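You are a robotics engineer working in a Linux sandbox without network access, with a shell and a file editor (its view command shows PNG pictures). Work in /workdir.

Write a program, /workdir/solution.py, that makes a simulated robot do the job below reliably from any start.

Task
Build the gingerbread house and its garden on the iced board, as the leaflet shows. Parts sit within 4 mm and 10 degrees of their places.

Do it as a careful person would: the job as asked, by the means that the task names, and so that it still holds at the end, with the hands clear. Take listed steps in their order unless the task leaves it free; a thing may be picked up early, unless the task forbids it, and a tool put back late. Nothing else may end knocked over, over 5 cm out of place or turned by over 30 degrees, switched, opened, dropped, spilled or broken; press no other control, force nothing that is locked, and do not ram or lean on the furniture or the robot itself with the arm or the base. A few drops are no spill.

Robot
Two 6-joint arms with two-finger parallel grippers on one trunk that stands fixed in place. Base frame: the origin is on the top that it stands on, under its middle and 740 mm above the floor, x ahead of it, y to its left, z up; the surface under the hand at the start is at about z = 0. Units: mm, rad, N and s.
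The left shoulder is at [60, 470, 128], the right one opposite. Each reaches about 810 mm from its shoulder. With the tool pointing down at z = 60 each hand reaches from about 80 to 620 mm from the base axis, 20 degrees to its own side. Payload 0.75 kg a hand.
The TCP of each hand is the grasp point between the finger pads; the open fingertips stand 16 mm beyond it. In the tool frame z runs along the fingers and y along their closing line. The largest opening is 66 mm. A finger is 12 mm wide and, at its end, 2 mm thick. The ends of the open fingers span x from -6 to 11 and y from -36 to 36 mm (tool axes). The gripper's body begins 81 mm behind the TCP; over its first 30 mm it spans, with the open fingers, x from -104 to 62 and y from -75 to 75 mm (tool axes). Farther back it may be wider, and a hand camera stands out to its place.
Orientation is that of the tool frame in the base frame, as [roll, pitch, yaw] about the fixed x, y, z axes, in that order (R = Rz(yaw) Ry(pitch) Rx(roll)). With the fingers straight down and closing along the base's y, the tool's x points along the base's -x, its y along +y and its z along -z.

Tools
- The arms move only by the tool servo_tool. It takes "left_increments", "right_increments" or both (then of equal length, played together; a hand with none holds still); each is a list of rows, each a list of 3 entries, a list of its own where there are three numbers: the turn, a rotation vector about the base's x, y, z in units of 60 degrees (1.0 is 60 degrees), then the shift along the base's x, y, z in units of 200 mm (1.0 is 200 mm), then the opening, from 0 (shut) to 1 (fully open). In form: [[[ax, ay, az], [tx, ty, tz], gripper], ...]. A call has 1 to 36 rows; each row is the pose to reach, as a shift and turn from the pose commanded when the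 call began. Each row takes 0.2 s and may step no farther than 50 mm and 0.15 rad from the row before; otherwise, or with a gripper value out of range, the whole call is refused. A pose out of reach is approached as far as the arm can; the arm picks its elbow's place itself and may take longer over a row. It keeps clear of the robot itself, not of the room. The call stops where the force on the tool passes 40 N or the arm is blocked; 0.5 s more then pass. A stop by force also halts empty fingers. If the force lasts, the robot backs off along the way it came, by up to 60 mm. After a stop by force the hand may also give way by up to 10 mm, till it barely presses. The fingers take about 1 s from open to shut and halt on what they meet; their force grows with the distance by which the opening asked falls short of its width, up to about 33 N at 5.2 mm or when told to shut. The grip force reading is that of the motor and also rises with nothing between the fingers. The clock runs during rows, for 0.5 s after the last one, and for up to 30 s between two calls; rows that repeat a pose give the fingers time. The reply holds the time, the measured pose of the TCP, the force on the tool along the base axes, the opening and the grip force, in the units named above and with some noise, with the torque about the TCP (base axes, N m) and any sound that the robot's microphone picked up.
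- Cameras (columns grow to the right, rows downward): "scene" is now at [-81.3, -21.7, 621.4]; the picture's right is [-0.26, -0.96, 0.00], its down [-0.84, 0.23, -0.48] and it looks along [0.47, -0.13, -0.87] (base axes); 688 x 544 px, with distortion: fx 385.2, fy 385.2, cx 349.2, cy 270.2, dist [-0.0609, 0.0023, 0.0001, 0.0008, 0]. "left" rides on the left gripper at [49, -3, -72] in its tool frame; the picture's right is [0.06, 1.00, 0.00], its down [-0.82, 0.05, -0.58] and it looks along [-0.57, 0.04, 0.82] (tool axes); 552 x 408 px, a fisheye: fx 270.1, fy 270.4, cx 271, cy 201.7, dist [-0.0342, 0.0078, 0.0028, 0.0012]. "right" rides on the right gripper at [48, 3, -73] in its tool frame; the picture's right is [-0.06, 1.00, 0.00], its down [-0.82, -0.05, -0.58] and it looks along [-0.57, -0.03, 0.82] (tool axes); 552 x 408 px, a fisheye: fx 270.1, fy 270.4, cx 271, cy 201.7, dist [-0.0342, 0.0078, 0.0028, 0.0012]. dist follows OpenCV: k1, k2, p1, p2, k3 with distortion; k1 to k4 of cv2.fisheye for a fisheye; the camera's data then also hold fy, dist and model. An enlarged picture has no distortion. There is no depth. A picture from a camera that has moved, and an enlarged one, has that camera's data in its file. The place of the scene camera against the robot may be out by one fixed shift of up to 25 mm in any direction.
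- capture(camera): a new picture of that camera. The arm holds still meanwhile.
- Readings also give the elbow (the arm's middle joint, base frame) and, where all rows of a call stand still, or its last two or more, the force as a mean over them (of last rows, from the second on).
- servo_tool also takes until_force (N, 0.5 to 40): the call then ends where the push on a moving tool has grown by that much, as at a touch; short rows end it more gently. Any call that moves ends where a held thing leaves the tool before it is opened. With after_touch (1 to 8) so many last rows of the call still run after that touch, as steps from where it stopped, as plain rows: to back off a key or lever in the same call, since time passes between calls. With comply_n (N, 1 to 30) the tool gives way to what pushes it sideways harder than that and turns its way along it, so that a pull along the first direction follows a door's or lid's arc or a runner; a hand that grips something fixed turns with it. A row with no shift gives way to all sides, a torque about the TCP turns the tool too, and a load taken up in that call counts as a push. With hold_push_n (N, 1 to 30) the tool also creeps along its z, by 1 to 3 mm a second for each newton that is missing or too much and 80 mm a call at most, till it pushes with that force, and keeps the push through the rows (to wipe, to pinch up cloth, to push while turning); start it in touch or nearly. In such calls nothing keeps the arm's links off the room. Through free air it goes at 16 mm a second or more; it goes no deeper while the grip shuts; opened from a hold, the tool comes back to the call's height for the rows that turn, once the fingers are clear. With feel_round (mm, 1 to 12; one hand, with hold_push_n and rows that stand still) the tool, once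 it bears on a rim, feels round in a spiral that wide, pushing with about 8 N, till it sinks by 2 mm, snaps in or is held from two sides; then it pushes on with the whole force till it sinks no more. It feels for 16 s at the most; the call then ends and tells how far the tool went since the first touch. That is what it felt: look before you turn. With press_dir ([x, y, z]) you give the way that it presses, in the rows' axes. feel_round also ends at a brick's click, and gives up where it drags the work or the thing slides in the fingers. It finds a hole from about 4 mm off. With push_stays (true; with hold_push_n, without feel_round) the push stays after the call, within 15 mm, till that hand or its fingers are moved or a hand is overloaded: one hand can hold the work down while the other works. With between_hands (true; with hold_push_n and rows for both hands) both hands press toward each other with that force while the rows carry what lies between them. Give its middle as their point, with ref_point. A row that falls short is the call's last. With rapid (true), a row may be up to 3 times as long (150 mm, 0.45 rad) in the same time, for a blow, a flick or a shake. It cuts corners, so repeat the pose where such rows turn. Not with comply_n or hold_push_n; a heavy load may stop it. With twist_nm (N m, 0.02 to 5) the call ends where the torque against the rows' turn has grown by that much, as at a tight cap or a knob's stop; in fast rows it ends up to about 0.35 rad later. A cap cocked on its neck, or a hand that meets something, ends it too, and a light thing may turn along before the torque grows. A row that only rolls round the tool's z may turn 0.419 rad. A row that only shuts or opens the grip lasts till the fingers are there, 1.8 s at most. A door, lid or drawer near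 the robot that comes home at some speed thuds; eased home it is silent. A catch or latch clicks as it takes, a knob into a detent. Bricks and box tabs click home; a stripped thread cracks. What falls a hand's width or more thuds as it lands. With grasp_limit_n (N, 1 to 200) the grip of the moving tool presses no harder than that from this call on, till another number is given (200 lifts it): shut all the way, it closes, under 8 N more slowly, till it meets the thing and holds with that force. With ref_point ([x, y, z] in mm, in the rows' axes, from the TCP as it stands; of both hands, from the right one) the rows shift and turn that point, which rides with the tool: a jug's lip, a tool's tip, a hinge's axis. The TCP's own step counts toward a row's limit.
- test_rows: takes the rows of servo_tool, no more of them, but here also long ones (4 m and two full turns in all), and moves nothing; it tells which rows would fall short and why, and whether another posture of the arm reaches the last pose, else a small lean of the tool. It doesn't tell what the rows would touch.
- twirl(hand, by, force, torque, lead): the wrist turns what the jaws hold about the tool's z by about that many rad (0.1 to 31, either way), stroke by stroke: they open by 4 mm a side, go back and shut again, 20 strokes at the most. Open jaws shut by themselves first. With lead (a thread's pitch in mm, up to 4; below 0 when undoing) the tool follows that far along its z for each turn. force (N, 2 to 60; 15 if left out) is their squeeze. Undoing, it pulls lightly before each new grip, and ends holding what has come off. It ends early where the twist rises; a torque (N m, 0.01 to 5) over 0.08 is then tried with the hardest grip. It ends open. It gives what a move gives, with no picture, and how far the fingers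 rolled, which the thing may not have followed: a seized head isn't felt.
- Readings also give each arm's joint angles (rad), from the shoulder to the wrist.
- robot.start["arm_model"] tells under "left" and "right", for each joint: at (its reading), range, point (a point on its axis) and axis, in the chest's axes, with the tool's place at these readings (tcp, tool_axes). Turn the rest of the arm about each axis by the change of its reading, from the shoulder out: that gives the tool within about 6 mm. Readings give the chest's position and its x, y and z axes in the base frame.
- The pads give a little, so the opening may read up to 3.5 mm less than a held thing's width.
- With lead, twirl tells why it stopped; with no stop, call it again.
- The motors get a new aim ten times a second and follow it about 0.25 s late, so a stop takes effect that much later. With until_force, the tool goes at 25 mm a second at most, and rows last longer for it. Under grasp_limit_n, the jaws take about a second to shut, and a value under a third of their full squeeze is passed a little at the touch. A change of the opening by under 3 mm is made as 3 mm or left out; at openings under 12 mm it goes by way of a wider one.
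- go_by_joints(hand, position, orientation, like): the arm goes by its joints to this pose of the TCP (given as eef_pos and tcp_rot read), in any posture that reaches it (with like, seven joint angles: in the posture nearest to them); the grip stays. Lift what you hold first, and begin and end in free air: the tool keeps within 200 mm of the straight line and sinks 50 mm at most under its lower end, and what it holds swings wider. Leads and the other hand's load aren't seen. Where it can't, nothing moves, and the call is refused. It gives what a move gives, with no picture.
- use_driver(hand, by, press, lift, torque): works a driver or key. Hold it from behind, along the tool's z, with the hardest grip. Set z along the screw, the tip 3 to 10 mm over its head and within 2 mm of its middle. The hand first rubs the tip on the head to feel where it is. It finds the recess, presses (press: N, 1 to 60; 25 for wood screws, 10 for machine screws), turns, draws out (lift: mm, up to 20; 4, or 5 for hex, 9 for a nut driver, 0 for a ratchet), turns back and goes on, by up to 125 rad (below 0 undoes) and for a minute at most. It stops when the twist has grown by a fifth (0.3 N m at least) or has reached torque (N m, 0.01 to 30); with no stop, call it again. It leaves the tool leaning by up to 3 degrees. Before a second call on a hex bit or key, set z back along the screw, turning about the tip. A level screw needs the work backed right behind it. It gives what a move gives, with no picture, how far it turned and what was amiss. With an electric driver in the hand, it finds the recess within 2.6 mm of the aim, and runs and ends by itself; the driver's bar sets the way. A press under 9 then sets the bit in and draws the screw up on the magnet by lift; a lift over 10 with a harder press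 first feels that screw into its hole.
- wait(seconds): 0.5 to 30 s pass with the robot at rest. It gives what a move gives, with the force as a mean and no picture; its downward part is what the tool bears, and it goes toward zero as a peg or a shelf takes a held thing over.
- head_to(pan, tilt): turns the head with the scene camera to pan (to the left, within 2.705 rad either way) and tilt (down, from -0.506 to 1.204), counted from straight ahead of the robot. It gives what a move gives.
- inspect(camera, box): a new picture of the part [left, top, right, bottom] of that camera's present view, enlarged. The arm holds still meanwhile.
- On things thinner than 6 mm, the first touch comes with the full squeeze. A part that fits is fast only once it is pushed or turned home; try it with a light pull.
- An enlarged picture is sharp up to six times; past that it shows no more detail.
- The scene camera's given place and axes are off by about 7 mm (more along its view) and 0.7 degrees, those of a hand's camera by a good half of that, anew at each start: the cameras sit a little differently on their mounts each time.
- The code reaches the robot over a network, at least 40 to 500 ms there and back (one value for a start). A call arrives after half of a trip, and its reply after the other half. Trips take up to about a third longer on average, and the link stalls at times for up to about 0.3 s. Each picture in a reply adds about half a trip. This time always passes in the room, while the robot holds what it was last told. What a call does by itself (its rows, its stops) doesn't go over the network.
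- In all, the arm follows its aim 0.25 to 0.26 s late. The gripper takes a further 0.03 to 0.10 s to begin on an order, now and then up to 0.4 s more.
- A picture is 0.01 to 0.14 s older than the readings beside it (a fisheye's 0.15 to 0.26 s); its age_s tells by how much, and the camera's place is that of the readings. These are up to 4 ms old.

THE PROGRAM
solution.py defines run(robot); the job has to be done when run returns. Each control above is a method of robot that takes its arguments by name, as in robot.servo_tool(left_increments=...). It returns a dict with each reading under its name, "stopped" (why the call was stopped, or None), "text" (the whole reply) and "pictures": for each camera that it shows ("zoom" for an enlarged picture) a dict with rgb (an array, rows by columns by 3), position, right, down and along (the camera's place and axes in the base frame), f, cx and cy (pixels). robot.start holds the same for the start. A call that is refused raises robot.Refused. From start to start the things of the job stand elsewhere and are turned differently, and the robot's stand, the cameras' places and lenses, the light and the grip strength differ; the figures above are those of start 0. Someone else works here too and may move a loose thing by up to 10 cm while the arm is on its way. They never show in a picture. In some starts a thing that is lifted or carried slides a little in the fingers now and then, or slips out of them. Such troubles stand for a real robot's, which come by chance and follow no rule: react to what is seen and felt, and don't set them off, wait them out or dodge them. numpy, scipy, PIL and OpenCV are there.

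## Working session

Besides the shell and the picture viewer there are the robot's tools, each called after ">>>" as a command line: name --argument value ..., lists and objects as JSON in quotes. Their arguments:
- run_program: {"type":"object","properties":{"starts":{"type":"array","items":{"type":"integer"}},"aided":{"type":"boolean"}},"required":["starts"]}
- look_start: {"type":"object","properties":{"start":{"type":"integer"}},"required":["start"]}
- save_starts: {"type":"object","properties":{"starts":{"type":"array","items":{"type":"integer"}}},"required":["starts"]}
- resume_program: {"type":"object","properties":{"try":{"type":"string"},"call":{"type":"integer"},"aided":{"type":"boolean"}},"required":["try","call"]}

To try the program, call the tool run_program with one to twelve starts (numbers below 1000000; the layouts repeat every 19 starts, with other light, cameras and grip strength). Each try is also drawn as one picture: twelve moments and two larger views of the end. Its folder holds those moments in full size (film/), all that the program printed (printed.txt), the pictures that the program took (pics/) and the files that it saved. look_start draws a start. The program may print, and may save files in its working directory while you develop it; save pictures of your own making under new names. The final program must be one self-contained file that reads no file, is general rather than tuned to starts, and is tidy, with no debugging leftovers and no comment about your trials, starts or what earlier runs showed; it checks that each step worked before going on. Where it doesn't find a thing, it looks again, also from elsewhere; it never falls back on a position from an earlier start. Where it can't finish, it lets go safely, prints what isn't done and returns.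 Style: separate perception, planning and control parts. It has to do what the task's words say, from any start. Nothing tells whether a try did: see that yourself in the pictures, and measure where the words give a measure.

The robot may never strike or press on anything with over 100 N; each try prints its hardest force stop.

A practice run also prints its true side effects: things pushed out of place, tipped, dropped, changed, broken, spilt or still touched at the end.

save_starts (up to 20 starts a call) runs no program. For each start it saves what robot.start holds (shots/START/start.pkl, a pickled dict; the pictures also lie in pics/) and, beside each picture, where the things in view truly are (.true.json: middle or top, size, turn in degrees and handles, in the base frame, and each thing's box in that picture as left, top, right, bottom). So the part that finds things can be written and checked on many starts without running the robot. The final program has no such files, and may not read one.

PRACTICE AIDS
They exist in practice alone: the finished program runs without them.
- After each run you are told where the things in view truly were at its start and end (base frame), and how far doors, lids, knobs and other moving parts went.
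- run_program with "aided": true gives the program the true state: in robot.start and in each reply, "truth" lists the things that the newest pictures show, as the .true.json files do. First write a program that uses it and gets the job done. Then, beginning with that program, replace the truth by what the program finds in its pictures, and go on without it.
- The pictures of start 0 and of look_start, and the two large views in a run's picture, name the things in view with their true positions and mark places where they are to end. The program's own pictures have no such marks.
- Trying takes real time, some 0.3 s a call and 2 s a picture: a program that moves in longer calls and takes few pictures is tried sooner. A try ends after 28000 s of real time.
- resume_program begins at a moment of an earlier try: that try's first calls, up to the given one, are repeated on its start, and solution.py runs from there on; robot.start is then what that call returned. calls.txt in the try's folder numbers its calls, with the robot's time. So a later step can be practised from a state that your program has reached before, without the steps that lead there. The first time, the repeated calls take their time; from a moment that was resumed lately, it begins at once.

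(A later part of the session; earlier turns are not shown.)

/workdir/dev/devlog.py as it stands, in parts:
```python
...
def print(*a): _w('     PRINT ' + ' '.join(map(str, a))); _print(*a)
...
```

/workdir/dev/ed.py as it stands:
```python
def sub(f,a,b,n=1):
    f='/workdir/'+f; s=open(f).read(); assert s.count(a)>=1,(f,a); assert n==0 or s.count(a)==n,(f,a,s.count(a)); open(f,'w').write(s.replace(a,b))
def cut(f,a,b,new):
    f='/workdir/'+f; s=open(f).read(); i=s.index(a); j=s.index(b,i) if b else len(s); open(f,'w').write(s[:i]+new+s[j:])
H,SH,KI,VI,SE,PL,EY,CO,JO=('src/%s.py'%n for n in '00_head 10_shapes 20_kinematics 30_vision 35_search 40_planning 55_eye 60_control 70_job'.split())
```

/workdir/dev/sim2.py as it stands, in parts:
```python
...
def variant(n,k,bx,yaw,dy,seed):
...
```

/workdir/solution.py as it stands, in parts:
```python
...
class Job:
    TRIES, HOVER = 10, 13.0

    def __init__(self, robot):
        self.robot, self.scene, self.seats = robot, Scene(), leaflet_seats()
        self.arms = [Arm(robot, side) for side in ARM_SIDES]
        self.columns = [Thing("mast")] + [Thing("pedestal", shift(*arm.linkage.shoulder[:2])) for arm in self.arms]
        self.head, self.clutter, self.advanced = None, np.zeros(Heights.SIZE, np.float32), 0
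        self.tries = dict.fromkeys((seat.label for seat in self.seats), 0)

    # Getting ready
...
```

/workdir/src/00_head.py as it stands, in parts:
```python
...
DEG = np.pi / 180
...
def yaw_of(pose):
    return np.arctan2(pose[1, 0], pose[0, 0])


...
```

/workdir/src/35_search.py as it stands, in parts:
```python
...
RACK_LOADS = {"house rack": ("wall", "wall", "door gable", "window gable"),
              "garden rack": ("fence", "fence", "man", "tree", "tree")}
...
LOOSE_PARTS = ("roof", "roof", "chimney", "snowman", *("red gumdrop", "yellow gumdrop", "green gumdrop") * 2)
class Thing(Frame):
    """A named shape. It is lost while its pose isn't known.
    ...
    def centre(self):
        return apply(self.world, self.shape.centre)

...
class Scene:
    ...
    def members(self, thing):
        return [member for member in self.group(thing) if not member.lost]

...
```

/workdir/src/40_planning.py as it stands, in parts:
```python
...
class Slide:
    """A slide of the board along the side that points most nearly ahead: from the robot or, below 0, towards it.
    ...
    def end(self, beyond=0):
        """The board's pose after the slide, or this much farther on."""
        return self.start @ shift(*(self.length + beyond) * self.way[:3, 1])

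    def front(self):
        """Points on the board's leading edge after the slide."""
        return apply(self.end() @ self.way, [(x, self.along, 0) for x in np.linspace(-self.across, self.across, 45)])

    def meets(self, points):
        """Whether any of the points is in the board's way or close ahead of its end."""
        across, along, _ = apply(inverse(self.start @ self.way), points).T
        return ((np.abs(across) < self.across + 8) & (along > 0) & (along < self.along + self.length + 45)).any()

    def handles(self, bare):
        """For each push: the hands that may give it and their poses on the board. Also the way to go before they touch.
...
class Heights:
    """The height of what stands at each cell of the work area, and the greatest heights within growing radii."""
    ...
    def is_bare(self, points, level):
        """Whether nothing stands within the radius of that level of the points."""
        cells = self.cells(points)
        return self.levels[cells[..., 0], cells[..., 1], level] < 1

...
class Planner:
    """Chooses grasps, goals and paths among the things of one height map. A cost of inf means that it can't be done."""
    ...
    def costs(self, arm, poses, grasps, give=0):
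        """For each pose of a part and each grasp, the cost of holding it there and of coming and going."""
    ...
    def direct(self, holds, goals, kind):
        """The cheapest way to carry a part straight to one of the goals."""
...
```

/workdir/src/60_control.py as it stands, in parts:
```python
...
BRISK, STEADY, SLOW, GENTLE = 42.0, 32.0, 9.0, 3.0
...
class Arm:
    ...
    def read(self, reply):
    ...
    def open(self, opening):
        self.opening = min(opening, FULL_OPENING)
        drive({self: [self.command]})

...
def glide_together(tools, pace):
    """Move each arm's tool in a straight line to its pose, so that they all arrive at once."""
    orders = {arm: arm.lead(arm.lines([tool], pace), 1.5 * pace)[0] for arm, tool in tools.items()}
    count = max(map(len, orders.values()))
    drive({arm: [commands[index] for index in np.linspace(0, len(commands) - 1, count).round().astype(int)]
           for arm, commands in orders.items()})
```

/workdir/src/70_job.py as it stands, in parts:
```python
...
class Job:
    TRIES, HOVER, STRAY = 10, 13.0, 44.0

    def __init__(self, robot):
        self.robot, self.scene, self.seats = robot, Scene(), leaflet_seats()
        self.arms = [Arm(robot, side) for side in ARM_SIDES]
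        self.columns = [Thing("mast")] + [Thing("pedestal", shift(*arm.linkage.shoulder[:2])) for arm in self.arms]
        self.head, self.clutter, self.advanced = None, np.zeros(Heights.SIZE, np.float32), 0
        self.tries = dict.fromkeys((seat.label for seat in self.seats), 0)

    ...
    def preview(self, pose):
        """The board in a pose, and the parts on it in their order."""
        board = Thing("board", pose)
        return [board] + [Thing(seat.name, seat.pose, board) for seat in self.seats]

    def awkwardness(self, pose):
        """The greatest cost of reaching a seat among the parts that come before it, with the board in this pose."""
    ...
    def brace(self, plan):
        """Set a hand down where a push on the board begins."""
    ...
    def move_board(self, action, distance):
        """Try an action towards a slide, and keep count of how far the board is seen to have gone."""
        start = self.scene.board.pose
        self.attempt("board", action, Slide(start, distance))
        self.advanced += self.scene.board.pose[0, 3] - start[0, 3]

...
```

```bash
cd /workdir; sed -n 330,540p src/70_job.py; cat dev/sim2.py; cat build.sh
```

```text
    def cargo(self):
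        return [arm.cargo for arm in self.arms if arm.cargo]

    def attempt(self, label, action, *arguments):
        """Try an action, after a look at whatever is still in a hand, and take stock."""
        LOG("step", label, job=self)
        try:
            for arm in self.arms:
                if arm.cargo:
                    self.display(arm)
            action(*arguments)
        except Setback as setback:
            print(f"{label}: {setback}")
        self.take_stock()

    def stow(self, part, planned=()):
        """Put a part out of the way: a biscuit back where it came from, and else upright on a free place."""
        holds, planner = self.holds(part, self.planner(without=part)), self.planner(without=part, planned=planned)
        goals = part.source @ symmetries(part.name) if part.name in BISCUITS else planner.free_poses(part.name)
        self.carry_out(part, planner.direct(holds, goals, "top"))

    def lay_down(self, arm):
        """Without a look, lower the cargo onto a free place as it sits in the fingers, or back where it came from."""
        part, planner = arm.cargo, self.planner(arm)
        goals = np.r_[planner.free_poses(part.name, TOOL_DOWN @ part.pose), part.source @ symmetries(part.name)]
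        if (plan := planner.direct({arm: arm.held}, goals, "top")).arm:
            self.travel(arm, arm.joints_for(shift(z=30) @ plan.goal @ plan.grasp.poses))
            arm.glide([shift(z=3) @ plan.goal @ plan.grasp.poses], GENTLE, touching=True)
            self.scene.lose(part)
            self.release(arm, 60 * UP)

    # Bringing the board within reach

    def preview(self, pose):
        """The board in a pose, and the parts on it in their order."""
        board = Thing("board", pose)
        return [board] + [Thing(seat.name, seat.pose, board) for seat in self.seats]

    def awkwardness(self, pose):
        """The greatest cost of reaching a seat among the parts that come before it, with the board in this pose."""
        planned, costs = self.preview(pose), []
        for index, part in enumerate(planned[1:], 1):
            planner = Planner(Heights(self.clutter, self.columns + planned[:index]), self.arms)
            costs.append(planner.direct(dict.fromkeys(self.arms, grasps_of(part.name)),
                                        part.world @ symmetries(part.name)[:2], "seat").cost)
        return max(costs)

    def advance(self):
        """How far the board has to slide, short of all but loose parts, for all of its seats to be in reach."""
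        pose, racks = self.scene.board.pose, [thing for thing in self.scene.known if thing.name in RACK_LOADS]
        obstacles, least, best = Heights(self.clutter, self.columns + racks), self.awkwardness(pose), 0
        for sign in (1, -1) if least > 2.5 else ():
            for distance in sign * np.arange(20, 181, 20):
                slide = Slide(pose, distance)
                if least < 0.9 or not obstacles.is_bare(slide.front(), 1).all():
                    break
                if (cost := self.awkwardness(slide.end())) < least:
                    least, best = cost, distance
        LOG("advance", least, best)
        return best

    def make_way(self, slide):
        """Clear a part out of the board's way or, with none left there, push the board."""
        ahead = [part for part in self.scene.known if part.name in LOOSE_PARTS and slide.meets(part.points)]
        if parts := self.cargo() or ahead:
            self.stow(parts[0], self.preview(slide.end()) + [Thing("board", slide.end(60))])
        else:
            self.push_board(slide)

    def brace(self, plan):
        """Set a hand down where a push on the board begins."""
        if not plan.arm:
            raise Setback("the board can't be pushed")
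        board, arm, handle, rise = self.scene.board, plan.arm, plan.grasp.poses, shift(z=plan.grasp.lifts)
        LOG("slide", plan.cost, arm.side, to_twist(handle))
        arm.opening = plan.grasp.widths + 2 * FINGER_GAP
        self.travel(arm, arm.joints_for(rise @ board.pose @ handle))
        self.sight_board(arm, apply(board.pose @ handle, [(-50, -50, 16), (50, 50, 16)]))
        arm.trust_look()
        arm.glide([rise @ board.pose @ handle, board.pose @ handle], SLOW)
        arm.settle(board.pose @ handle, shift(*PAD), (2, 2, 1.5))

    def push_board(self, slide):
        """Slide the board with the fingertips, in one stroke, as each start jolts what is on it."""
        board, parts, plans = self.scene.board, self.scene.members(self.scene.board)[1:], []
        pushes, lead = slide.handles(bare=not parts)
        load = [Thing(part.name, slide.end() @ part.pose) for part in parts]
        after, end = Planner(Heights(self.clutter, self.columns + load), self.arms), slide.end(lead)
        for sides, handles in pushes.items():
            holds = {arm: handles._replace(costs=after.costs(arm, end[None], handles)[0])
                     for arm in self.arms if arm.side in sides}
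            plans.append(self.planner().direct(holds, board.pose[None], "push"))
        for plan in plans:
            self.brace(plan)
        glide_together({plan.arm: end @ plan.grasp.poses for plan in plans}, 2 * GENTLE)
        board.pose, board.showing = slide.end(), np.inf
        for plan in plans:
            plan.arm.glide([shift(z=rise) @ board.pose @ plan.grasp.poses for rise in (0, plan.grasp.lifts)], SLOW)

    def move_board(self, action, distance):
        """Try an action towards a slide, and keep count of how far the board is seen to have gone."""
        start = self.scene.board.pose
        self.attempt("board", action, Slide(start, distance))
        self.advanced += self.scene.board.pose[0, 3] - start[0, 3]

    # The leaflet's steps

    def goal_of(self, seat):
        return self.scene.board.world @ seat.pose

    def filler(self, seat, slack=1):
        """The part that sits in a seat, if one does."""
        return next((part for part in self.scene.known if part.name == seat.name and part not in self.cargo()
                     and misplacement(part, self.goal_of(seat)) < slack), None)

    def slack(self, seat):
        """A part has to sit well within its bounds at first. One that is built on or won't sit better is let be."""
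        later = self.seats[self.seats.index(seat) + 1:]
        return 1.6 if self.tries[seat.label] >= 4 else 1 if any(self.tries[other.label] for other in later) else 0.7

    def next_seat(self):
        """The first empty seat, or the first for the part in a hand."""
        names = [part.name for part in self.cargo()]
        return next((seat for seat in self.seats
                     if seat.name in (names or [seat.name]) and not self.filler(seat, self.slack(seat))), None)

    def spare_parts(self, seat):
        """The parts that could fill a seat. One that is in a hand or in the seat's way is the only choice."""
        seated = [self.filler(other, 1.6) for other in self.seats if other is not seat]
        parts = [part for part in self.scene.known if part.name == seat.name and part not in seated]
        place = apply(self.goal_of(seat), SHAPES[seat.name].centre)
        return self.cargo() or [part for part in parts if np.linalg.norm(part.centre - place) < 18] or parts

    def fill(self, seat):
        """Bring a part to a seat, or a stage nearer to it."""
        if self.scene.board.lost:
            raise Setback("the board isn't to be seen")
        if not self.cargo() and any(part.lost and part.name == seat.name for part in self.scene.things):
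            self.hunt(seat.name)
        for part in self.spare_parts(seat):
            if part.haunts and part.parent is None:
                self.study(part)
        options = []
        for part in self.spare_parts(seat):
            planner = self.planner(without=part)
            holds = self.holds(part, planner)
            plan = planner.plan(seat.name, holds, self.goal_of(seat))
            options.append((part, planner.rescue(part, holds) if part.haunts and not plan.arm else plan))
        if not options:
            raise Setback(f"no {seat.name} is to be seen")
        self.carry_out(*min(options, key=lambda option: option[1].cost), seat.aside)

    def build(self):
        """Fill the seats in their order, until all are filled or one has had all of its tries."""
        while (seat := self.next_seat()) and self.tries[seat.label] < self.TRIES:
            self.tries[seat.label] += 1
            self.attempt(seat.label, self.fill, seat)

    def check_work(self):
        """Look closely at all that is on the board."""
        for thing in self.scene.group(self.scene.board):
            thing.showing = np.inf
        self.take_stock()

    def let_go(self):
        """Put down whatever is still in a hand."""
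        for part in self.cargo() * 2:
            if part in self.cargo():
                self.attempt(part.name, self.stow, part)
        for arm in self.arms:
            if arm.cargo:
                with contextlib.suppress(Setback):
                    self.lay_down(arm)
                self.take_stock()

    def finish(self):
        self.check_work()
        self.build()
        self.let_go()

    def do(self):
        board = self.scene.board
        self.wake()
        for _ in range(self.TRIES):
            if board.lost or not (distance := self.advance()):
                break
            self.move_board(self.make_way, distance)
        self.build()
        self.finish()
        for _ in range(3):
            if abs(self.advanced) > self.STRAY and not board.lost:
                self.move_board(self.push_board, 25 * np.sign(self.advanced) - self.advanced)
                self.finish()

    def report(self):
        missing = [seat.label for seat in self.seats if not self.filler(seat)]
        missing += ["the board's return to its place"] * bool(abs(self.advanced) > self.STRAY)
        print("Not done: " + ", ".join(missing) if missing else "The house and its garden are built.")


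def run(robot):
    job = Job(robot)
    try:
        job.do()
    except Setback as setback:
        print(f"Can't begin: {setback}")
    job.report()
"""Kinematic run on made-up layouts: sim2.py layout:errset:boardx:boardyaw:dy:seed ..."""
import sim
from sim import *
import multiprocessing as mp
def variant(n,k,bx,yaw,dy,seed):
    job=make(n,k); rng=np.random.default_rng(seed); sc=job.scene; b=sc.board
    b.pose=shift(bx or b.pose[0,3],b.pose[1,3])@turn(z=yaw*DEG if yaw!=999 else yaw_of(b.pose))
    for t in sc.known:
        if t.parent is None: t.pose=shift(y=dy)@t.pose
    job.clutter=np.roll(job.clutter,int(dy/Heights.CELL),1)
    for t in sc.things:
        if t.lost and t.name in LOOSE_PARTS: t.lost=False; t.pose=shift(60,470)
    loose=[t for t in sc.known if t.name in LOOSE_PARTS]
    fixed=[t for t in sc.known if t not in loose]; done=[]
    for t in loose:
        H=Heights(job.clutter,job.columns+fixed+done)
        def ok(): return H.is_bare(np.r_[t.points,t.centre[None]],-1).all() and H.is_bare(t.points[:,None]+np.array([(8,0,0),(-8,0,0),(0,8,0),(0,-8,0)]),-1).all()
        if seed or not ok():
            for i in range(3000):
                left=t.name in('roof','chimney')
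                x=rng.uniform(60,600); y=b.pose[1,3]+(rng.uniform(-60,450) if left else rng.uniform(-400,120))
                t.pose=shift(x,y)@turn(z=rng.uniform(0,6.28))
                if ok() and min(np.hypot(x-60,y-470),np.hypot(x-60,y+470))>165 and np.hypot(x,y)>135 and np.hypot(x,y)<680: break
        done.append(t)
    return job
def one(spec):
    n,k,bx,yaw,dy,seed=map(int,spec.split(':')); job=variant(n,k,bx,yaw,dy,seed); out=[]; t0=time.time()
    ab=lambda l:''.join(w[0] for w in l.split())
    def log(tag,*a,**kw):
        if tag=='plan' and (a[3]>3.5 or a[2]=='seat' and a[3]>1.8): out.append('%s:%s%s%.1f'%(ab(a[0]),a[1][0].upper(),a[2][0] if a[2]!='seat' else '',a[3]))
        if tag=='slide': out.append('slide(%.1f %s)'%a[:2])
    M.LOG=log; M.print=lambda s: out.append('['+ab(s.split(':')[0])+' '+s.split(':')[1][-12:]+']')
    if os.environ.get('NOPUSH'): job.advance=lambda:0
    x0=job.scene.board.pose[0,3]; job.do(); miss=[s for s in job.seats if not job.filler(s)]
    o=[x for i,x in enumerate(out) if i==0 or x!=out[i-1]]
    rest=' '.join('%s(%d,%d)'%(t.name[:3],*t.centre[:2]) for t in job.scene.known if miss and t.name==miss[0].name)
    print(spec,'x%.0f>%.0f'%(x0,job.scene.board.pose[0,3]),'%.0fs'%(time.time()-t0),' '.join(o),'MISSING %d %s'%(len(miss),rest) if miss else '',flush=True)
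if __name__=='__main__':
    errsets()
    with mp.Pool(2) as p: p.map(one,sys.argv[1:],1)
#!/bin/bash
# usage: build.sh final | build.sh "dict(...)" [extra.py]
cd /workdir
if [ "$1" = final ]; then cat src/[0-9]*.py | grep -v '^ *LOG(' > solution.py
else (cat src/[0-9]*.py dev/devlog.py $2; echo "DEV = ${1:-dict()}") > solution.py; fi
python -c "import solution"
```

```bash
cd /workdir/dev; cat aw.py; cat sim.py | head -120; sed -n 1,150p ../src/40_planning.py
```

```text
from sim2 import *
def aw(spec):
    n,k,bx,yaw,dy,seed=map(int,spec.split(':')); job=variant(n,k,bx,yaw,dy,seed); t0=time.time()
    planned=job.preview(job.scene.board.pose); cs=[]
    for index, part in enumerate(planned[1:], 1):
        planner = Planner(Heights(job.clutter, job.columns + planned[:index]), job.arms)
        cs.append(planner.direct(dict.fromkeys(job.arms, grasps_of(part.name)), part.world @ symmetries(part.name)[:2], "seat").cost)
    print(spec,'%.0fs'%(time.time()-t0),' '.join('%.1f'%c for c in cs),flush=True)
if __name__=='__main__':
    with mp.Pool(2) as p: p.map(aw,sys.argv[1:],1)
"""Kinematic run of Job on the surveyed layouts: python sim.py [-v] [dx=..] layout[:errset] ..."""
from rp import *
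import time
def errsets():
    f='/tmp/errs.pkl'
    if not os.path.exists(f):
        out=[]
        for d in sorted(glob.glob('/workdir/runs/0[12]*/state')):
            s=sorted(glob.glob(d+'/*.pkl'))
            try: job=M._U(open(s[0],'rb')).load()
            except Exception as e: continue
            e=[a.model.errors for a in job.arms]
            if len(e[0])==18 and not any(np.abs(e[0]-o[0])[:6].max()<0.01 for o in out): out.append(e)
        pickle.dump(out,open(f,'wb'))
    return pickle.load(open(f,'rb'))
class FA(Arm):
    def read(s,reply): s.joints=s.home.copy(); s.width=66.; s.correct(np.eye(4))
    def anchor(s): pass
    command=property(lambda s:s.joints-s.friction.lag(s.joints,np.zeros(6)))
    def rest(s): pass
    def sync(s):
        s.correct(s.correction)
        for side,f in zip(SIDES,s.fingers): f.pose=shift(y=side*s.width/2)
    def follow(s,legs,pace,touching=False):
        s.joints=np.array(legs[-1][-1]); s.width=s.opening or s.width; s.sync()
    def open(s,o): s.width=s.opening=min(o,66); s.sync()
    def shut(s,f): s.width=s.opening-2*FINGER_GAP-.5 if s.opening<66 else 57; s.opening=0; s.sync()
M.Arm=FA
def _drive(orders,**k):
    assert len({len(c) for c in orders.values()})==1
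    for a,c in orders.items(): a.rows(c); a.joints=c[-1]+a.friction.lag(c[-1],np.zeros(6)); a.sync()
M.drive=_drive
class FJ(Job):
    def take_stock(s):
        for arm in sorted(s.arms,key=s.check_cargo)*3:
            if np.abs(arm.joints-arm.home).max()>.05:
                try: s.travel(arm,arm.home)
                except Setback: pass
    def sight(s,*a): return []
    def sight_board(s,*a): return []
    def locate(s,*a,**k): return True
    def wake(s): pass
class Sc(Scene):
    def confirm(s,*a,**k): pass
    def search(s,*a,**k): pass
class RB: start={}
def make(n,k,dx=0):
    things,cl=pickle.load(open(f'/tmp/scene{n}.pkl','rb')); cl=cl.astype(np.float32)
    job=FJ(RB); job.scene=Sc()
    for nm,T in things:
        t=next(t for t in job.scene.things if t.name==nm and t.lost); t.lost=False
        if t.parent is None: t.pose=T
    job.scene.board.pose=shift(dx)@job.scene.board.pose
    class N:
        def clutter(s,p): return cl.copy()
    job.clutter=Heights.of_clutter(N(),job.columns)
    E=errsets()
    for i,a in enumerate(job.arms):
        job.scene.grippers+=[a.hand,*a.fingers]
        a.eye=types.SimpleNamespace(frame=Frame(shift(49,0,-72)@turn(y=-.61)@turn(z=np.pi/2),parent=a.hand))
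        if k: a.model.errors=E[(k-1)%len(E)][i].copy(); a.model.errors[12:14]=0
        a.sync(); a.tool.doubt=np.eye(6)
    job.head=types.SimpleNamespace(frame=Frame(shift(-78,-20,621)))
    return job
if __name__=='__main__':
    dx=0
    for spec in sys.argv[1:]:
        if spec.startswith('dx='): dx=float(spec[3:]); continue
        n,_,k=spec.partition(':'); job=make(int(n),int(k or 0),dx); out=[]; t0=time.time()
        ab=lambda l:''.join(w[0] for w in l.split())
        def log(tag,*a,**kw):
            if tag=='plan' and (a[2]!='seat' or a[3]>1.8): out.append('%s:%s%s%.1f'%(ab(a[0]),a[1][0].upper(),a[2][0] if a[2]!='seat' else '',a[3]))
            if tag=='slide': out.append('slide(%.1f %s)'%a[:2])
        M.LOG=log; M.print=lambda s: out.append('['+ab(s.split(':')[0])+' '+s.split(':')[1][-12:]+']')
        job.do(); miss=[s for s in job.seats if not job.filler(s)]
        o=[x for i,x in enumerate(out) if i==0 or x!=out[i-1]]
        print(spec,'x%.0f'%job.scene.board.pose[0,3],'%.0fs'%(time.time()-t0),' '.join(o),'MISSING %d'%len(miss) if miss else '',flush=True)


# ======================================================================================================================
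# Planning: where the parts belong, how they can be held, and how the arms get there
# ======================================================================================================================

Seat = namedtuple("Seat", "label name pose aside")
Grasps = namedtuple("Grasps", "poses widths lifts costs")
Plan = namedtuple("Plan", "cost arm grasp goal kind taker taking", defaults=[None] * 6)

PAD = np.array([3.0, 0.0, 13.0])
FULL_OPENING, FINGER_GAP = 66.0, 4.7


def leaflet_seats():
    """The parts' places on the board in the leaflet's order. aside leads clear of a neighbour or a hook on the way."""
    layout = board_layout()
    top, house = layout["top"], layout["house"]
    slope, eave, ridge = 40.1 * DEG, (64.2, 0, 50.6), 101.0

    def seat(label, name, x, y, pose=np.eye(4), aside=(0, 0, 0)):
        return Seat(f"{label} {name}".strip(), name, shift(x, y, top) @ pose, np.array(aside))

    def pair(name, x, y, pose=np.eye(4), aside=(0, 0, 0)):
        return [seat(label, name, side * x, y, turn(z=(1 - side) * np.pi / 2) @ pose, np.multiply(aside, (side, 1, 1)))
                for label, side in zip(("left", "right"), SIDES)]

    x, y, pitch = layout["path"]
    return [seat("", "window gable", 0, house + layout["gable"], aside=(0, 5, 0)),
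            *pair("wall", layout["wall"], house - 0.8, turn(z=np.pi / 2), (0, -3.6, 0)),
            seat("", "door gable", 0, house - layout["gable"], aside=(0, -8, 0)),
            *pair("roof", 0, house, shift(*eave) @ turn(y=slope) @ shift(x=-41), apply(turn(y=slope), (-4.4, 0, 0))),
            seat("", "chimney", 0, house - 0.8, shift(z=ridge)),
            *pair("tree", *layout["tree"]),
            seat("", "snowman", *layout["snowman"]), seat("", "man", *layout["man"]),
            *(place for row, colour in enumerate(("red", "yellow", "green"))
              for place in pair(f"{colour} gumdrop", x, y - row * pitch)),
            *pair("fence", *layout["fence"])]


def symmetries(name):
    count = 24 if is_round(name) else 2
    return np.array([turn(z=2 * np.pi * index / count) for index in range(count)])


def squeeze(name):
    """A grip that holds a part without harm: sweets dent, and a roof is held by its sweet."""
    return 11 if name in BISCUITS or name == "chimney" else 6


def release_height(name):
    """How far over its place a part is let go. A roof needs more, or the fingertips would bear on its plate."""
    return 2.2 if name == "roof" else 0.6


def loosening(name):
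    """How far the fingers open at first round a part that isn't held by icing, as one of them may drag it along."""
    return {"roof": 3.6, "chimney": 6.3}.get(name)


def way_out(pose):
    """The direction in which the fingers come to a part in this pose and leave it."""
    return pose[:3, 2] if pose[2, 2] > 0.7 else UP


def gripper_cloud():
    """Points on the gripper, the side to which each moves as it opens, and the clearance that each needs."""
    sections = np.array([(16, -1.8, 8.1, 0, 1.7), (-45, -24.1, 20.1, 6.1, 28.6), (-81, -30, 30, 6.1, 30)])
    points = []
    for z in (16, 12, 7, 1, -6, -14, -23, -33, -45, -57, -69):
        left, right, inner, outer = (np.interp(-z, -sections[:, 0], sizes) for sizes in sections[:, 1:].T)
        corners = [(left, inner), (right, inner), (left, outer), ((left + right) / 2, outer), (right, outer)]
        points += [(x, side * y, z, side) for x, y in corners for side in SIDES]
    for sizes in hand_boxes():
        steps = [np.linspace(*ends, int(np.ptp(ends) / spacing) + 2) for ends, spacing in zip(sizes, (22, 22, 60))]
        points += [(*point, 0) for point in itertools.product(*steps)
                   if point[2] == sizes[2][1] or (point[0] in sizes[0] and point[1] in sizes[1])]
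    points = np.array(points, np.float32)
    return points[:, :3], points[:, 3:] * np.float32([0, 0.5, 0]), np.minimum(2 + 0.05 * (16 - points[:, 2]), 10)


CLOUD, CLOUD_SIDES, CLOUD_NEEDS = gripper_cloud()


def gripper_points(tools, openings):
    tools = tools.astype(np.float32)
    points = CLOUD + CLOUD_SIDES * np.float32(openings)[..., None, None]
    return points @ np.swapaxes(tools[..., :3, :3], -1, -2) + tools[..., None, :3, 3]


def pinch_spots(name):
    """Where a part can be pinched: a frame whose y is the closing line, the width there, and a cost."""
    gable = [(0, 82), (18, 68), (38, 52)]
    faces = {"wall": [(0, 33), (0, 44), (22, 45)], "tree": [(0, 56), (0, 40), (6, 39), (11, 20)], "window gable": gable,
             "man": [(0, 53), (0, 37), (15, 41), (9, 10)], "fence": [(0, 16.5), (8, 23), (24, 23)], "door gable": gable}
    across = turn(z=np.pi / 2)
    spots = [(shift(x, 0, z), THICKNESS, 0.015 * abs(x) + 0.1 * rank)
             for rank, spot in enumerate(faces.get(name, [])) for x, z in {spot, (-spot[0], spot[1])}]
    if name == "fence":
        spots += [(shift(z=21) @ across, 57.0, 1.2)]
    if name == "chimney":
        spots += [(shift(z=28), 23.8, 0), (shift(z=28) @ across, 33.6, 0.1)]
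    height, width = {"roof": (9.8, 18), "snowman": (14, 25)}.get(name, (9, 17.8))
    return spots or [(shift(z=height) @ turn(z=yaw), width, 0) for yaw in np.arange(12) * np.pi / 12]


def edge_spots(name):
    """Where a biscuit that lies flat can be taken by two edges: a frame whose y is the closing line, and the width."""
    spots = {"wall": [(0, 29.8, 90, 59.6), (18, 29.8, 90, 59.6)], "fence": [(0, 10, 0, 57.8), (8, 18.4, 90, 36.9)],
             "tree": [(0, 34.3, 0, 39.4), (0, 6.5, 0, 24)], "man": [(0, 41, 0, 49), (0, 57, 0, 23)],
             "door gable": [(0, 77, 90, 53.5), (31.5, 24, 0, 36.8)], "window gable": [(64.5, 46.7, 90, 15.5)]}
    return [(shift(x, 0, z) @ turn(y=angle * DEG) @ turn(z=np.pi / 2), width)
            for offset, z, angle, width in spots.get(name, []) for x in {offset, -offset}]


def tools_at(spot, tilts):
    return [spot @ turn(y=tilt * DEG) @ TOOL_DOWN @ turn(z=flip) @ shift(*-PAD)
            for tilt in tilts for flip in (0, np.pi)]


def pinches(name):
    """The grasps of a part that stands, with the fingertips clear of the icing at its foot."""
    tilts = range(-84, 85, 12) if is_round(name) or name == "roof" else range(-120, 121, 10)
    lifts = np.arange(30, 150, 5)
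    for spot, width, cost in pinch_spots(name):
        for pose in tools_at(spot, tilts):
            if name not in BISCUITS:
                lowest = 6.8 if name == "roof" else 6.2
                pose = shift(z=max(lowest - gripper_points(pose, width)[:10, 2].min(), 0)) @ pose
            shut = gripper_points(pose, 0)[:80] + lifts[:, None, None] * UP
            is_clear = SHAPES[name].clearance(shut.reshape(-1, 3)).reshape(len(lifts), -1).min(1) > 5
            yield pose, width, lifts[is_clear.argmax()], cost


def edge_grips(name):
    """The grasps of a biscuit that lies flat, with the fingertips just clear of what it lies on."""
    for spot, width in edge_spots(name):
        for pose in tools_at(spot, (-110, -90, -70, 70, 90, 110)):
            way = np.sign(pose[1, 2])
            yield shift(y=way * (1.9 - (way * gripper_points(pose, width)[:10, 1]).max())) @ pose, width, 30, 3


@functools.cache
def grasps_of(name):
    """The tool's poses in a part's axes at which the open gripper is clear of the part."""
    found = [(pose, width, *rest) for pose, width, *rest in (*pinches(name), *edge_grips(name))
             if (SHAPES[name].clearance(gripper_points(pose, width + 2 * FINGER_GAP)) > 0.5 * CLOUD_NEEDS).all()]
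    return Grasps(*map(np.array, zip(*found)))
```

```bash
cd /workdir/dev; export OMP_NUM_THREADS=1 OPENBLAS_NUM_THREADS=1; cat > dist.py <<'E'
from sim2 import *
def f(spec):
    n,k,bx,yaw,dy,seed=map(int,spec.split(':')); job=variant(n,k,bx,yaw,dy,seed); pose=job.scene.board.pose; out=[]
    racks=[t for t in job.scene.known if t.name in RACK_LOADS]; obst=Heights(job.clutter,job.columns+racks)
    out.append('0:%.1f'%job.awkwardness(pose))
    for sign in (1,-1):
        for d in sign*np.arange(20,161,20):
            s=Slide(pose,d)
            if not obst.is_bare(s.front(),1).all(): out.append('%d:X'%d); break
            c=job.awkwardness(s.end())
            # way back
            back=Slide(s.end(),25*sign-d); r=[]
            if abs(d)>44:
                pushes,lead=back.handles(False)
                b=Planner(Heights(job.clutter,job.columns+racks+job.preview(s.end())),job.arms)
                a=Planner(Heights(job.clutter,job.columns+racks+job.preview(back.end())[1:]),job.arms)
                for sides,h in pushes.items():
                    holds={arm:h._replace(costs=a.costs(arm,back.end(lead)[None],h)[0]) for arm in job.arms if arm.side in sides}
                    r.append('%.1f'%b.direct(holds,s.end()[None],'push').cost)
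            out.append('%d:%.1f%s'%(d,c,'('+','.join(r)+')' if r else ''))
            if c<0.9: break
    print(spec,' '.join(out),flush=True)
if __name__=='__main__':
    with mp.Pool(2) as p: p.map(f,sys.argv[1:],1)
E
timeout 550 python dist.py 10:8:405:91:0:0 2:5:0:999:0:0 9:3:0:999:0:0 3:2:380:90:0:0 5:4:400:88:0:0 7:1:205:90:0:0 11:1:205:90:0:0 14:1:190:90:0:0
```

```text
10:8:405:91:0:0 0:inf 20:X -20:inf -40:inf -60:inf(0.0,0.0) -80:0.9(0.2,0.0) -100:0.9(0.5,0.0) -120:0.4(inf,0.2)
2:5:0:999:0:0 0:inf 20:inf 40:inf 60:inf(0.1,0.0) 80:inf(0.2,0.0) 100:1.4(0.2,0.0) 120:0.5(0.6,0.0) -20:inf -40:X
3:2:380:90:0:0 0:inf 20:inf 40:inf 60:X -20:inf -40:1.1 -60:0.6(0.2,0.0)
9:3:0:999:0:0 0:inf 20:inf 40:inf 60:inf(0.0,0.0) 80:inf(0.0,0.0) 100:1.7(0.0,0.0) 120:0.6(0.0,0.0) -20:inf -40:inf -60:X
5:4:400:88:0:0 0:inf 20:X -20:2.2 -40:0.9 -60:0.3(0.1,0.0)
7:1:205:90:0:0 0:inf 20:1.7 40:0.9 60:0.4(0.0,0.0) -20:inf -40:inf -60:X
11:1:205:90:0:0 0:inf 20:1.0 40:0.6 -20:inf -40:inf -60:X
14:1:190:90:0:0 0:inf 20:0.9 40:0.5 -20:inf -40:X
```

```bash
cd /workdir; cat dev/ed.py; cat src/60_control.py; cat dev/devlog.py
```

```text
def sub(f,a,b,n=1):
    f='/workdir/'+f; s=open(f).read(); assert s.count(a)>=1,(f,a); assert n==0 or s.count(a)==n,(f,a,s.count(a)); open(f,'w').write(s.replace(a,b))
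def cut(f,a,b,new):
    f='/workdir/'+f; s=open(f).read(); i=s.index(a); j=s.index(b,i) if b else len(s); open(f,'w').write(s[:i]+new+s[j:])
H,SH,KI,VI,SE,PL,EY,CO,JO=('src/%s.py'%n for n in '00_head 10_shapes 20_kinematics 30_vision 35_search 40_planning 55_eye 60_control 70_job'.split())


# ======================================================================================================================
# Control: arms
# ======================================================================================================================

ARM_SIDES = {"left": 1, "right": -1}
BRISK, STEADY, SLOW, GENTLE = 42.0, 32.0, 9.0, 3.0


class Setback(Exception):
    """A step didn't work. The job then takes stock and tries again."""


class Friction:
    """How far each joint rests from its command: a band that is set by the joint's load and tuned from the readings."""

    MIDDLES = np.array([[0, 3.0, 7.2, 0.3, -0.5, 0], [0, 29.0, 0, 9.0, 6.0, 0]]) / 1000
    HALF_WIDTHS = np.array([[2.7, 8.8, 7.9, 2.3, 3.7, 3.6], [0, 16.0, 0, 0, 0, 0]]) / 1000

    def __init__(self, linkage):
        self.linkage, self.tuning = linkage, np.zeros(6)

    def lag(self, joints, ways):
        """Reading minus command after a move in these directions; a way of 0 gives the middle of the band."""
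        loads = self.linkage.loads(joints)
        middle = self.MIDDLES[0] + self.MIDDLES[1] * loads + self.tuning
        return middle - ways * (self.HALF_WIDTHS[0] + self.HALF_WIDTHS[1] * np.abs(loads))

    def learn(self, ways, errors):
        self.tuning += 0.12 * np.abs(ways) * np.clip(errors, -0.01, 0.01)


class Arm:
    """One arm. Its tool frame follows the readings through the arm's model and a correction from the latest look."""

    READING_WEIGHT = np.linalg.inv(spread(0.12, 0.05))
    JOINT_WEIGHT = np.eye(6) / 0.00055 ** 2

    def __init__(self, robot, side):
        self.robot, self.side, self.sign = robot, side, ARM_SIDES[side]
        self.model = ArmModel((60, 470 * self.sign, 128))
        self.linkage, self.friction = self.model.linkage, Friction(self.model.linkage)
        self.home = self.linkage.joints(shift(290, 480 * self.sign, 270) @ TOOL_DOWN)
        self.tool, self.correction = Frame(np.eye(4)), np.eye(4)
        self.hand = Thing("hand", parent=self.tool)
        self.fingers = [Thing(f"finger {side}", parent=self.tool) for side in SIDES]
        self.opening, self.mishaps, self.displays = FULL_OPENING, [], 0
        self.eye = self.cargo = self.grasp = None
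        self.read(robot.start)
        self.anchor()

    @property
    def held(self):
        """The grasp in which the cargo now is, as a set of one."""
        return Grasps(*(np.array([value]) for value in (inverse(self.cargo.pose), *self.grasp[1:])))

    def read(self, reply):
        pose = shift(*reply[f"{self.side}_eef_pos"])
        pose[:3, :3] = Rotation.from_euler("xyz", reply[f"{self.side}_tcp_rot"]).as_matrix()
        joints = np.delete(reply[f"{self.side}_joint angles"], 2) * np.where([1, 0, 0, 1, 0, 1], -self.sign, 1)
        slopes = self.linkage.jacobian(joints)
        pull = slopes.T @ self.READING_WEIGHT @ between(self.linkage.tool(joints), pose)
        self.joints = joints + np.linalg.solve(self.JOINT_WEIGHT + slopes.T @ self.READING_WEIGHT @ slopes, pull)
        self.width = reply[f"{self.side}_grip_width"]
        self.correct(self.correction)
        for side, finger in zip(SIDES, self.fingers):
            finger.pose = shift(y=side * self.width / 2)

    def correct(self, correction):
        self.correction, self.tool.pose = correction, self.model.tool(self.joints) @ correction

    def trust_look(self):
        """Keep the tool's pose that a fit has given, for the moves near by."""
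        self.correct(inverse(self.model.tool(self.joints)) @ self.tool.pose)

    def joints_for(self, tool):
        return self.model.joints(tool @ inverse(self.correction))

    def aversion(self, joints):
        """The cost of postures near those in which something went wrong."""
        return sum(1.5 * np.exp(-((joints - mishap) ** 2).sum(-1) / 0.25 ** 2) for mishap in self.mishaps)

    def anchor(self):
        """Command the pose in which the arm rests, so that the command is known."""
        self.command = self.joints - self.friction.lag(self.joints, np.zeros(6))
        pose = self.linkage.tool(self.command)
        with contextlib.suppress(self.robot.Refused):
            self.read(self.robot.go_by_joints(hand=self.side, position=pose[:3, 3].tolist(),
                                              orientation=Rotation.from_matrix(pose[:3, :3]).as_euler("xyz").tolist()))

    def rows(self, commands):
        start = self.linkage.tool(self.command)
        return [[(to_twist(pose @ inverse(start))[3:] / (60 * DEG)).tolist(),
                 ((pose - start)[:3, 3] / 200).tolist(), self.opening / FULL_OPENING]
                for pose in self.linkage.tool(np.array(commands))]

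    def steps(self, corners, pace):
        """Joint angles after the first corner and through the others, at most pace mm apart."""
        path = []
        for start, end in zip(corners, corners[1:]):
            poses = self.linkage.tool(np.linspace(start, end, 13))
            moves = np.linalg.norm([between(*pair).reshape(2, 3) for pair in zip(poses, poses[1:])], axis=2).max(0)
            path += list(np.linspace(start, end, int(12 * max(moves * (1, 340)) / pace) + 2)[1:])
        return path

    def lead(self, legs, pace):
        """The commands for legs of joint angles, with a pause after each; they lead the joints by their friction.

        Also where the joints should come to rest, and the way in which each last moved.
        """
        path = [self.joints]
        for leg in legs:
            path += self.steps([path[-1], *leg], pace) + [leg[-1]]
        resting, ways, commands = self.joints, np.zeros(6), [self.command]
        for joints in path[1:-1]:
            moving = np.abs(joints - resting) > 0.0009
            ways = np.where(moving, np.sign(joints - resting), ways)
            slack = moving * (resting - self.friction.lag(resting, ways) - commands[-1])
            if np.abs(slack).max() > 0.008:
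                commands.append(commands[-1] + 0.8 * slack)
            resting = np.where(moving, joints, resting)
            commands.append(np.where(ways, resting - self.friction.lag(joints, ways), commands[-1]))
        return self.steps(commands, 48), resting, ways

    def follow(self, legs, pace, touching=False):
        commands, resting, ways = self.lead(legs, pace)
        drive({self: commands})
        if not touching:
            self.friction.learn(ways, self.joints - resting)

    def lines(self, tools, pace):
        """The legs for straight lines through these poses of the tool, as far as the joints' limits allow."""
        legs = []
        for start, end in zip([self.tool.pose, *tools], tools):
            count = int(np.linalg.norm((end - start)[:3, 3]) / pace) + 2
            legs.append(self.joints_for(np.array([blend(start, end, share) for share in np.linspace(0, 1, count)[1:]])))
        return [self.linkage.confined(leg, self.joints) for leg in legs]

    def glide(self, tools, pace, touching=False):
        self.follow(self.lines(tools, pace), 1.5 * pace, touching)

    def miss(self, tool, frame):
        """The twist by which a frame that rides on the tool is off where it would be with the tool at this pose."""
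        return between(tool @ frame, self.tool.pose @ frame)

    def settle(self, tool, frame, slack):
        """Correct the tool's pose until the frame is within the slack of its place along each of its axes."""
        for _ in range(2):
            if (np.abs(self.miss(tool, frame)[:3]) > slack).any():
                self.glide([tool], GENTLE)
        LOG("settle", self.side, self.miss(tool, frame) / np.repeat([1, DEG], 3))

    def lower(self, stages, slack):
        """Lower the cargo through these poses of the tool. If it strays or is held up, go back to the first one.

        At the last pose it has to be within the slack of its place.
        """
        self.settle(stages[0], self.cargo.pose, (1.2, 1.0, 3))
        for index, stage in enumerate(stages):
            if index:
                self.glide([stage], GENTLE, touching=True)
            miss = self.miss(stage, self.cargo.pose)
            LOG("lowered" if index else "hovering", self.cargo.name, miss / np.repeat([1, DEG], 3))
            last = stage is stages[-1]
            strays = np.linalg.norm(miss[:2]) > slack if last else np.abs(miss[:2]).max() > 3
            if strays or (index and miss[2] > (slack - 0.5 if last and is_round(self.cargo.name) else 3.5)):
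                self.glide(stages[:1], SLOW)
                return False
        return True

    def rest(self):
        """Come to rest, as a hand camera's picture is older than the readings."""
        self.read(self.robot.wait(seconds=0.5))

    def open(self, opening):
        self.opening = min(opening, FULL_OPENING)
        drive({self: [self.command]})

    def shut(self, force):
        self.opening = 0
        drive({self: [self.command]}, grasp_limit_n=force)


def drive(orders, **options):
    """Play the commands of one arm, or equally many of both arms together."""
    robot, count = next((arm.robot, len(commands)) for arm, commands in orders.items())
    for first in range(0, count, 36):
        batch = {arm: commands[first:first + 36] for arm, commands in orders.items()}
        try:
            reply = robot.servo_tool(**{f"{arm.side}_increments": arm.rows(batch[arm]) for arm in batch}, **options)
        except robot.Refused as refusal:
            raise Setback("a move was refused") from refusal
        for arm, commands in batch.items():
            arm.command = commands[-1]
            arm.read(reply)
        if reply["stopped"] or "out of reach" in reply["text"]:
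            robot.wait(seconds=1.5)
            for arm in batch:
                arm.mishaps.append(arm.joints)
                arm.anchor()
            raise Setback(f"a move was stopped: {reply['stopped'] or 'out of reach'}")


def glide_together(tools, pace):
    """Move each arm's tool in a straight line to its pose, so that they all arrive at once."""
    orders = {arm: arm.lead(arm.lines([tool], pace), 1.5 * pace)[0] for arm, tool in tools.items()}
    count = max(map(len, orders.values()))
    drive({arm: [commands[index] for index in np.linspace(0, len(commands) - 1, count).round().astype(int)]
           for arm, commands in orders.items()})


import time as _time, pickle as _pickle, os as _os, traceback as _tb
np.set_printoptions(suppress=True, linewidth=220, precision=1)
_S = dict(n=0, t0=_time.time(), robot=None, steps=0)
def _fmt(a):
    if isinstance(a, (float, np.floating)): return '%.2f' % a
    return str(a)
def _w(line):
    with open('log.txt', 'a') as f: f.write(line + '\n')
def _draw(fit, view):
    im = np.ascontiguousarray(view.rgb[:, :, ::-1].astype(np.uint8))
    for o, found, w in fit.matches:
        if o.view is view:
            px = view.project(apply(o.body.world, o.points))[0]; e = misfit(o, found, [])[0] - fit.swellings.get(o[:2], 0)
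            for p, ee, ww in zip(px, e, w):
                c = (0, 255, 0) if ww > 0 and abs(ee) < max(1.5, 0.6 * view.f / view.project(o.body.centre)[1]) else (0, 160, 255) if ww > 0 else (255, 0, 255)
                cv2.circle(im, (int(p[0] * 8), int(p[1] * 8)), 8, c, -1, cv2.LINE_AA, 3)
    return cv2.resize(im, (int(im.shape[1] * 544 / im.shape[0]), 544))
def _true(part):
    T = _S['robot'].truth; job = _S.get('job')
    b = [t for t in T if 'board' in t['name']]; c = [t for t in T if t['name'].endswith(part.name) or part.name + ' ' in t['name']]
    if b and job: _S['off'] = np.r_[np.array(b[0]['centre'])[:2] - job.scene.board.centre[:2], 0]
    if not c or 'off' not in _S: return ''
    t = min(c, key=lambda t: np.linalg.norm(np.array(t['centre']) - part.centre - _S['off']))
    e = (part.centre + _S['off'] - t['centre']) @ part.world[:3, :3]
    return ' ERR %s tilt %.0f/%s' % (e.round(1), np.degrees(np.arccos(min(part.world[2, 2], 1))), t['tilt'])
def LOG(tag, *a, fit=None, arm=None, job=None, part=None):
    R = _S['robot']
    if tag == 'move':
        with open('moves.pkl', 'ab') as f: _pickle.dump((R.n, *a), f)
        return
    if tag == 'shot':
        _os.makedirs('shots', exist_ok=True)
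        with open('shots/%03d.pkl' % (_S['n'] + 1), 'wb') as f: _P(f).dump((*a, R.truth))
        return
    line = '%4d c%d %s ' % (_time.time() - _S['t0'], R.n, tag) + ' '.join(map(_fmt, a))
    if arm is not None: line += ' corr ' + str(between(arm.model.tool(arm.joints), arm.tool.pose) / np.repeat([1, DEG], 3))
    if fit is not None:
        _S['n'] += 1
        line += ' #%d ' % _S['n'] + ' | '.join(' '.join('%d/%d' % fit.support(t, v) for t in ts[:4]) for v, ts in fit.sights)
        _os.makedirs('fits', exist_ok=True)
        cv2.imwrite('fits/%03d.jpg' % _S['n'], np.hstack([_draw(fit, v) for v, _ in fit.sights]), [1, 85])
    if part is not None and R.truth: line += _true(part)
    if job is not None:
        _S['job'] = job
        _S['steps'] += 1
        _os.makedirs('state', exist_ok=True)
        with open('state/%d.pkl' % R.n, 'wb') as f: _P(f).dump(job)
        if _S['steps'] > DEV.get('steps', 999): _w(line); raise _Done
    _w(line)
class _Done(Exception): pass
class _P(_pickle.Pickler):
    def persistent_id(s, o):
        if o is _S['robot']: return 'robot'
        if isinstance(o, Shape): return next(k for k, v in SHAPES.items() if v is o)
        if isinstance(o, type) and globals().get(o.__name__) is o: return 'class ' + o.__name__
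        if o is cv2: return 'cv2'
        if o is cv2.fisheye: return 'fisheye'
    def reducer_override(s, o):
        if isinstance(o, View): return View, (dict(f=o.f, cx=o.middle[0], cy=o.middle[1], rgb=o.rgb.astype(np.uint8)), o.camera, o.cast, o.mount)
        if isinstance(o, np.ndarray) and o.shape == tuple(Heights.SIZE) and o.dtype == np.float32: return np.asarray, (o.astype(np.int16), np.dtype('float32'))
        return NotImplemented
_vi = View.__init__
def _vi2(s, p, c, cast, m=None): _vi(s, p, c, cast, m); s.cast = cast
View.__init__ = _vi2
class _U(_pickle.Unpickler):
    def persistent_load(s, k):
        if k.startswith('class '): return globals()[k[6:]]
        return {'robot': _S['robot'], 'cv2': cv2, 'fisheye': cv2.fisheye}.get(k) or SHAPES[k]
class _Robot:
    def __init__(s, r): s.r = r; s.n = DEV.get('call', 0); s.start = r.start; s.Refused = r.Refused; s.spent = 0; s.truth = {}
    def drop(s, k):
        key = next(key for key in k if key.endswith('increments')); rows = k[key]; job = _S.get('job')
        arm = job and next(a for a in job.arms if key.startswith(a.side))
        if not (arm and arm.cargo and arm.opening == 0 and len(rows) > 2): return None
        rng = _S.setdefault('rng', np.random.default_rng(int(abs(s.start['left_eef_pos'][0] * 1000 + s.start['right_eef_pos'][1] * 77)) + s.n))
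        fate = _S.setdefault('fate', {}); part = arm.cargo
        if id(part) not in fate: fate[id(part)] = int(rng.integers(2, 30)) if rng.random() < DEV['drop'](part.name) else 1e9
        at = fate[id(part)]; fate[id(part)] -= len(rows)
        if at >= len(rows): return None
        fate[id(part)] = 1e9; wide = min((arm.width + 14) / 66, 1)
        rows = rows[:at] + [[r[0], r[1], wide] for r in (rows[at:] + rows[-1:] * 2)[:2]]
        s.r.servo_tool(**{key: rows}); r = s.r.servo_tool(**{key: [[[0, 0, 0], [0, 0, 0], wide]] * 2 + [[[0, 0, 0], [0, 0, 0], 0]]}); s.n += 2
        _w('     c%d DROP %s at %s' % (s.n, part.name, r[arm.side + '_eef_pos']))
        return dict(r, stopped='dropped for a test')
    def __getattr__(s, name):
        def call(**k):
            t = _time.time()
            if name == 'servo_tool' and DEV.get('drop') and (r := s.drop(k)): return r
            try: r = getattr(s.r, name)(**k)
            finally: s.n += 1; s.spent += _time.time() - t
            extra = [l for l in r['text'].split('\n') if not l.startswith(('left', 'right', 'time_s', 'chest', 'head pan')) and name in ('servo_tool', 'go_by_joints') and l.strip()]
            if r.get('stopped') or extra: _w('     c%d !! %s %s' % (s.n, r.get('stopped'), ' / '.join(extra)[:300]))
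            if 'truth' in r:
                s.truth = r['truth']
                with open('truth.pkl', 'ab') as f: _pickle.dump((s.n, r['truth']), f)
            return r
        return call
_run, _print = run, print
def print(*a): _w('     PRINT ' + ' '.join(map(str, a))); _print(*a)
def run(robot):
    R = _S['robot'] = _Robot(robot)
    try:
        if 'resume' in DEV:
            job = _U(open('/workdir/runs/%s/state/%d.pkl' % (DEV['resume'], DEV['call']), 'rb')).load()
            DEV.get('then', lambda job: print(job.build()))(job)
        else: DEV.get('run', _run)(R)
    except _Done: pass
    except Exception: _w(_tb.format_exc()); raise
    finally: print('real %.0f s, robot calls %.0f s, cpu %.0f s' % (_time.time() - _S['t0'], R.spent, _time.process_time()))
```

```bash
cd /workdir; cat > /tmp/e.py <<'E'
exec(open('/workdir/dev/ed.py').read())
sub(JO,'''                if (cost := self.awkwardness(slide.end())) < least:
''','''                if (cost := self.awkwardness(slide.end())) < least and self.can_return(slide):
''')
sub(JO,'''    def advance(self):''','''    def can_return(self, slide):
        """Whether the board, with all of the parts on it, could be brought near enough to its place after a slide."""
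        planned, back = self.preview(slide.end()), Slide(slide.end(), slide.sign * (self.SHORT - slide.length))
        planner = Planner(Heights(self.clutter, self.columns + planned), self.arms)
        return slide.length <= self.STRAY or all(plan.arm for plan in self.pushes(back, planned[1:], planner))

    def advance(self):''')
cut(JO,'    def push_board(self, slide):','        board.pose, board.showing = slide.end()','''    def pushes(self, slide, parts, planner):
        """The hands' plans for a slide of the board with these parts on it."""
        (handles, lead), plans = slide.handles(bare=not parts), []
        load = [Thing(part.name, slide.end() @ part.pose) for part in parts]
        after, end = Planner(Heights(self.clutter, self.columns + load), self.arms), slide.end(lead)
        for sides, grasps in handles.items():
            holds = {arm: grasps._replace(costs=after.costs(arm, end[None], grasps)[0])
                     for arm in self.arms if arm.side in sides}
            plans.append(planner.direct(holds, slide.start[None], "push")._replace(goal=end))
        return plans

    def push_board(self, slide):
        """Slide the board with the fingertips, in one stroke, as each start jolts what is on it."""
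        board = self.scene.board
        plans = self.pushes(slide, self.scene.members(board)[1:], self.planner())
        for plan in plans:
            self.brace(plan)
        glide_together({plan.arm: plan.goal @ plan.grasp.poses for plan in plans}, 2 * GENTLE)
''')
sub(JO,'TRIES, HOVER, STRAY = 10, 13.0, 44.0','TRIES, HOVER = 10, 13.0\n    STRAY, SHORT = 44.0, 25.0  # how far from its place the board may be left, and how far short of it a return aims')
sub(JO,'25 * np.sign(self.advanced)','self.SHORT * np.sign(self.advanced)')
E
python /tmp/e.py; ./build.sh "dict()"; cd dev; export OMP_NUM_THREADS=1 OPENBLAS_NUM_THREADS=1; timeout 570 python sim2.py 10:8:405:91:0:0 2:5:0:999:0:0 9:3:0:999:0:0 7:1:205:90:0:0 11:1:205:90:0:0 14:1:190:90:0:0 2:5:194:87:0:0 5:4:400:88:0:0
```

```text
2:5:0:999:0:0 x194>219 82s slide(0.4 right) r:R2.1 gg:R2.0 slide(0.6 left) slide(0.0 right) 
10:8:405:91:0:0 x405>380 87s slide(0.4 right) slide(0.5 left) slide(0.0 right) 
7:1:205:90:0:0 x205>230 39s slide(1.2 right) slide(0.0 left) slide(0.0 right) 
9:3:0:999:0:0 x209>234 51s slide(0.4 right) slide(0.0 left) slide(0.0 right) 
14:1:190:90:0:0 x190>230 32s slide(0.8 right) 
11:1:205:90:0:0 x205>205 63s [b rought there] [wg rought there] MISSING 19 win(394,284)
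2:5:194:87:0:0 x194>234 34s slide(0.6 right) gg:R2.4 
5:4:400:88:0:0 x400>375 55s slide(0.4 right) w:R1.9 slide(0.1 left) slide(0.0 right) 
```

```bash
cd /workdir/dev; export OMP_NUM_THREADS=1 OPENBLAS_NUM_THREADS=1; cat > dbg.py <<'E'
from sim2 import *
n,k,bx,yaw,dy,seed=map(int,sys.argv[1].split(':')); job=variant(n,k,bx,yaw,dy,seed)
M.LOG=lambda *a,**k: print(*[x if not isinstance(x,np.ndarray) else x.round(1) for x in a][:5]) if a[0] in('advance','plan','slide') else None
for t in job.scene.known:
    if t.parent is None: print(t.name,t.centre.round(0),round(yaw_of(t.world)/DEG))
d=job.advance(); s=Slide(job.scene.board.pose,d)
print([ (p.name,p.centre.round()) for p in job.scene.known if p.name in LOOSE_PARTS and s.meets(p.points)])
job.move_board(job.make_way,d)
E
python dbg.py 11:1:205:90:0:0
```

```text
board [205.  62.  11.] 90
house rack [336. 307.  10.] -111
garden rack [ 401. -129.   10.] -92
roof [462. 436.  10.] 50
roof [412. 129.  10.] -24
chimney [492. 298.  20.] 82
snowman [ 324. -220.   24.] -9
red gumdrop [ 159. -184.    8.] -153
yellow gumdrop [472. -19.   8.] 117
green gumdrop [ 142. -234.    8.] 156
red gumdrop [ 487. -288.    8.] -3
yellow gumdrop [ 202. -163.    8.] 4
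green gumdrop [ 226. -218.    8.] -126
advance 0.5640462141102721 40
[('roof', array([412., 129.,  10.]))]
board: the roof can't be brought there
```

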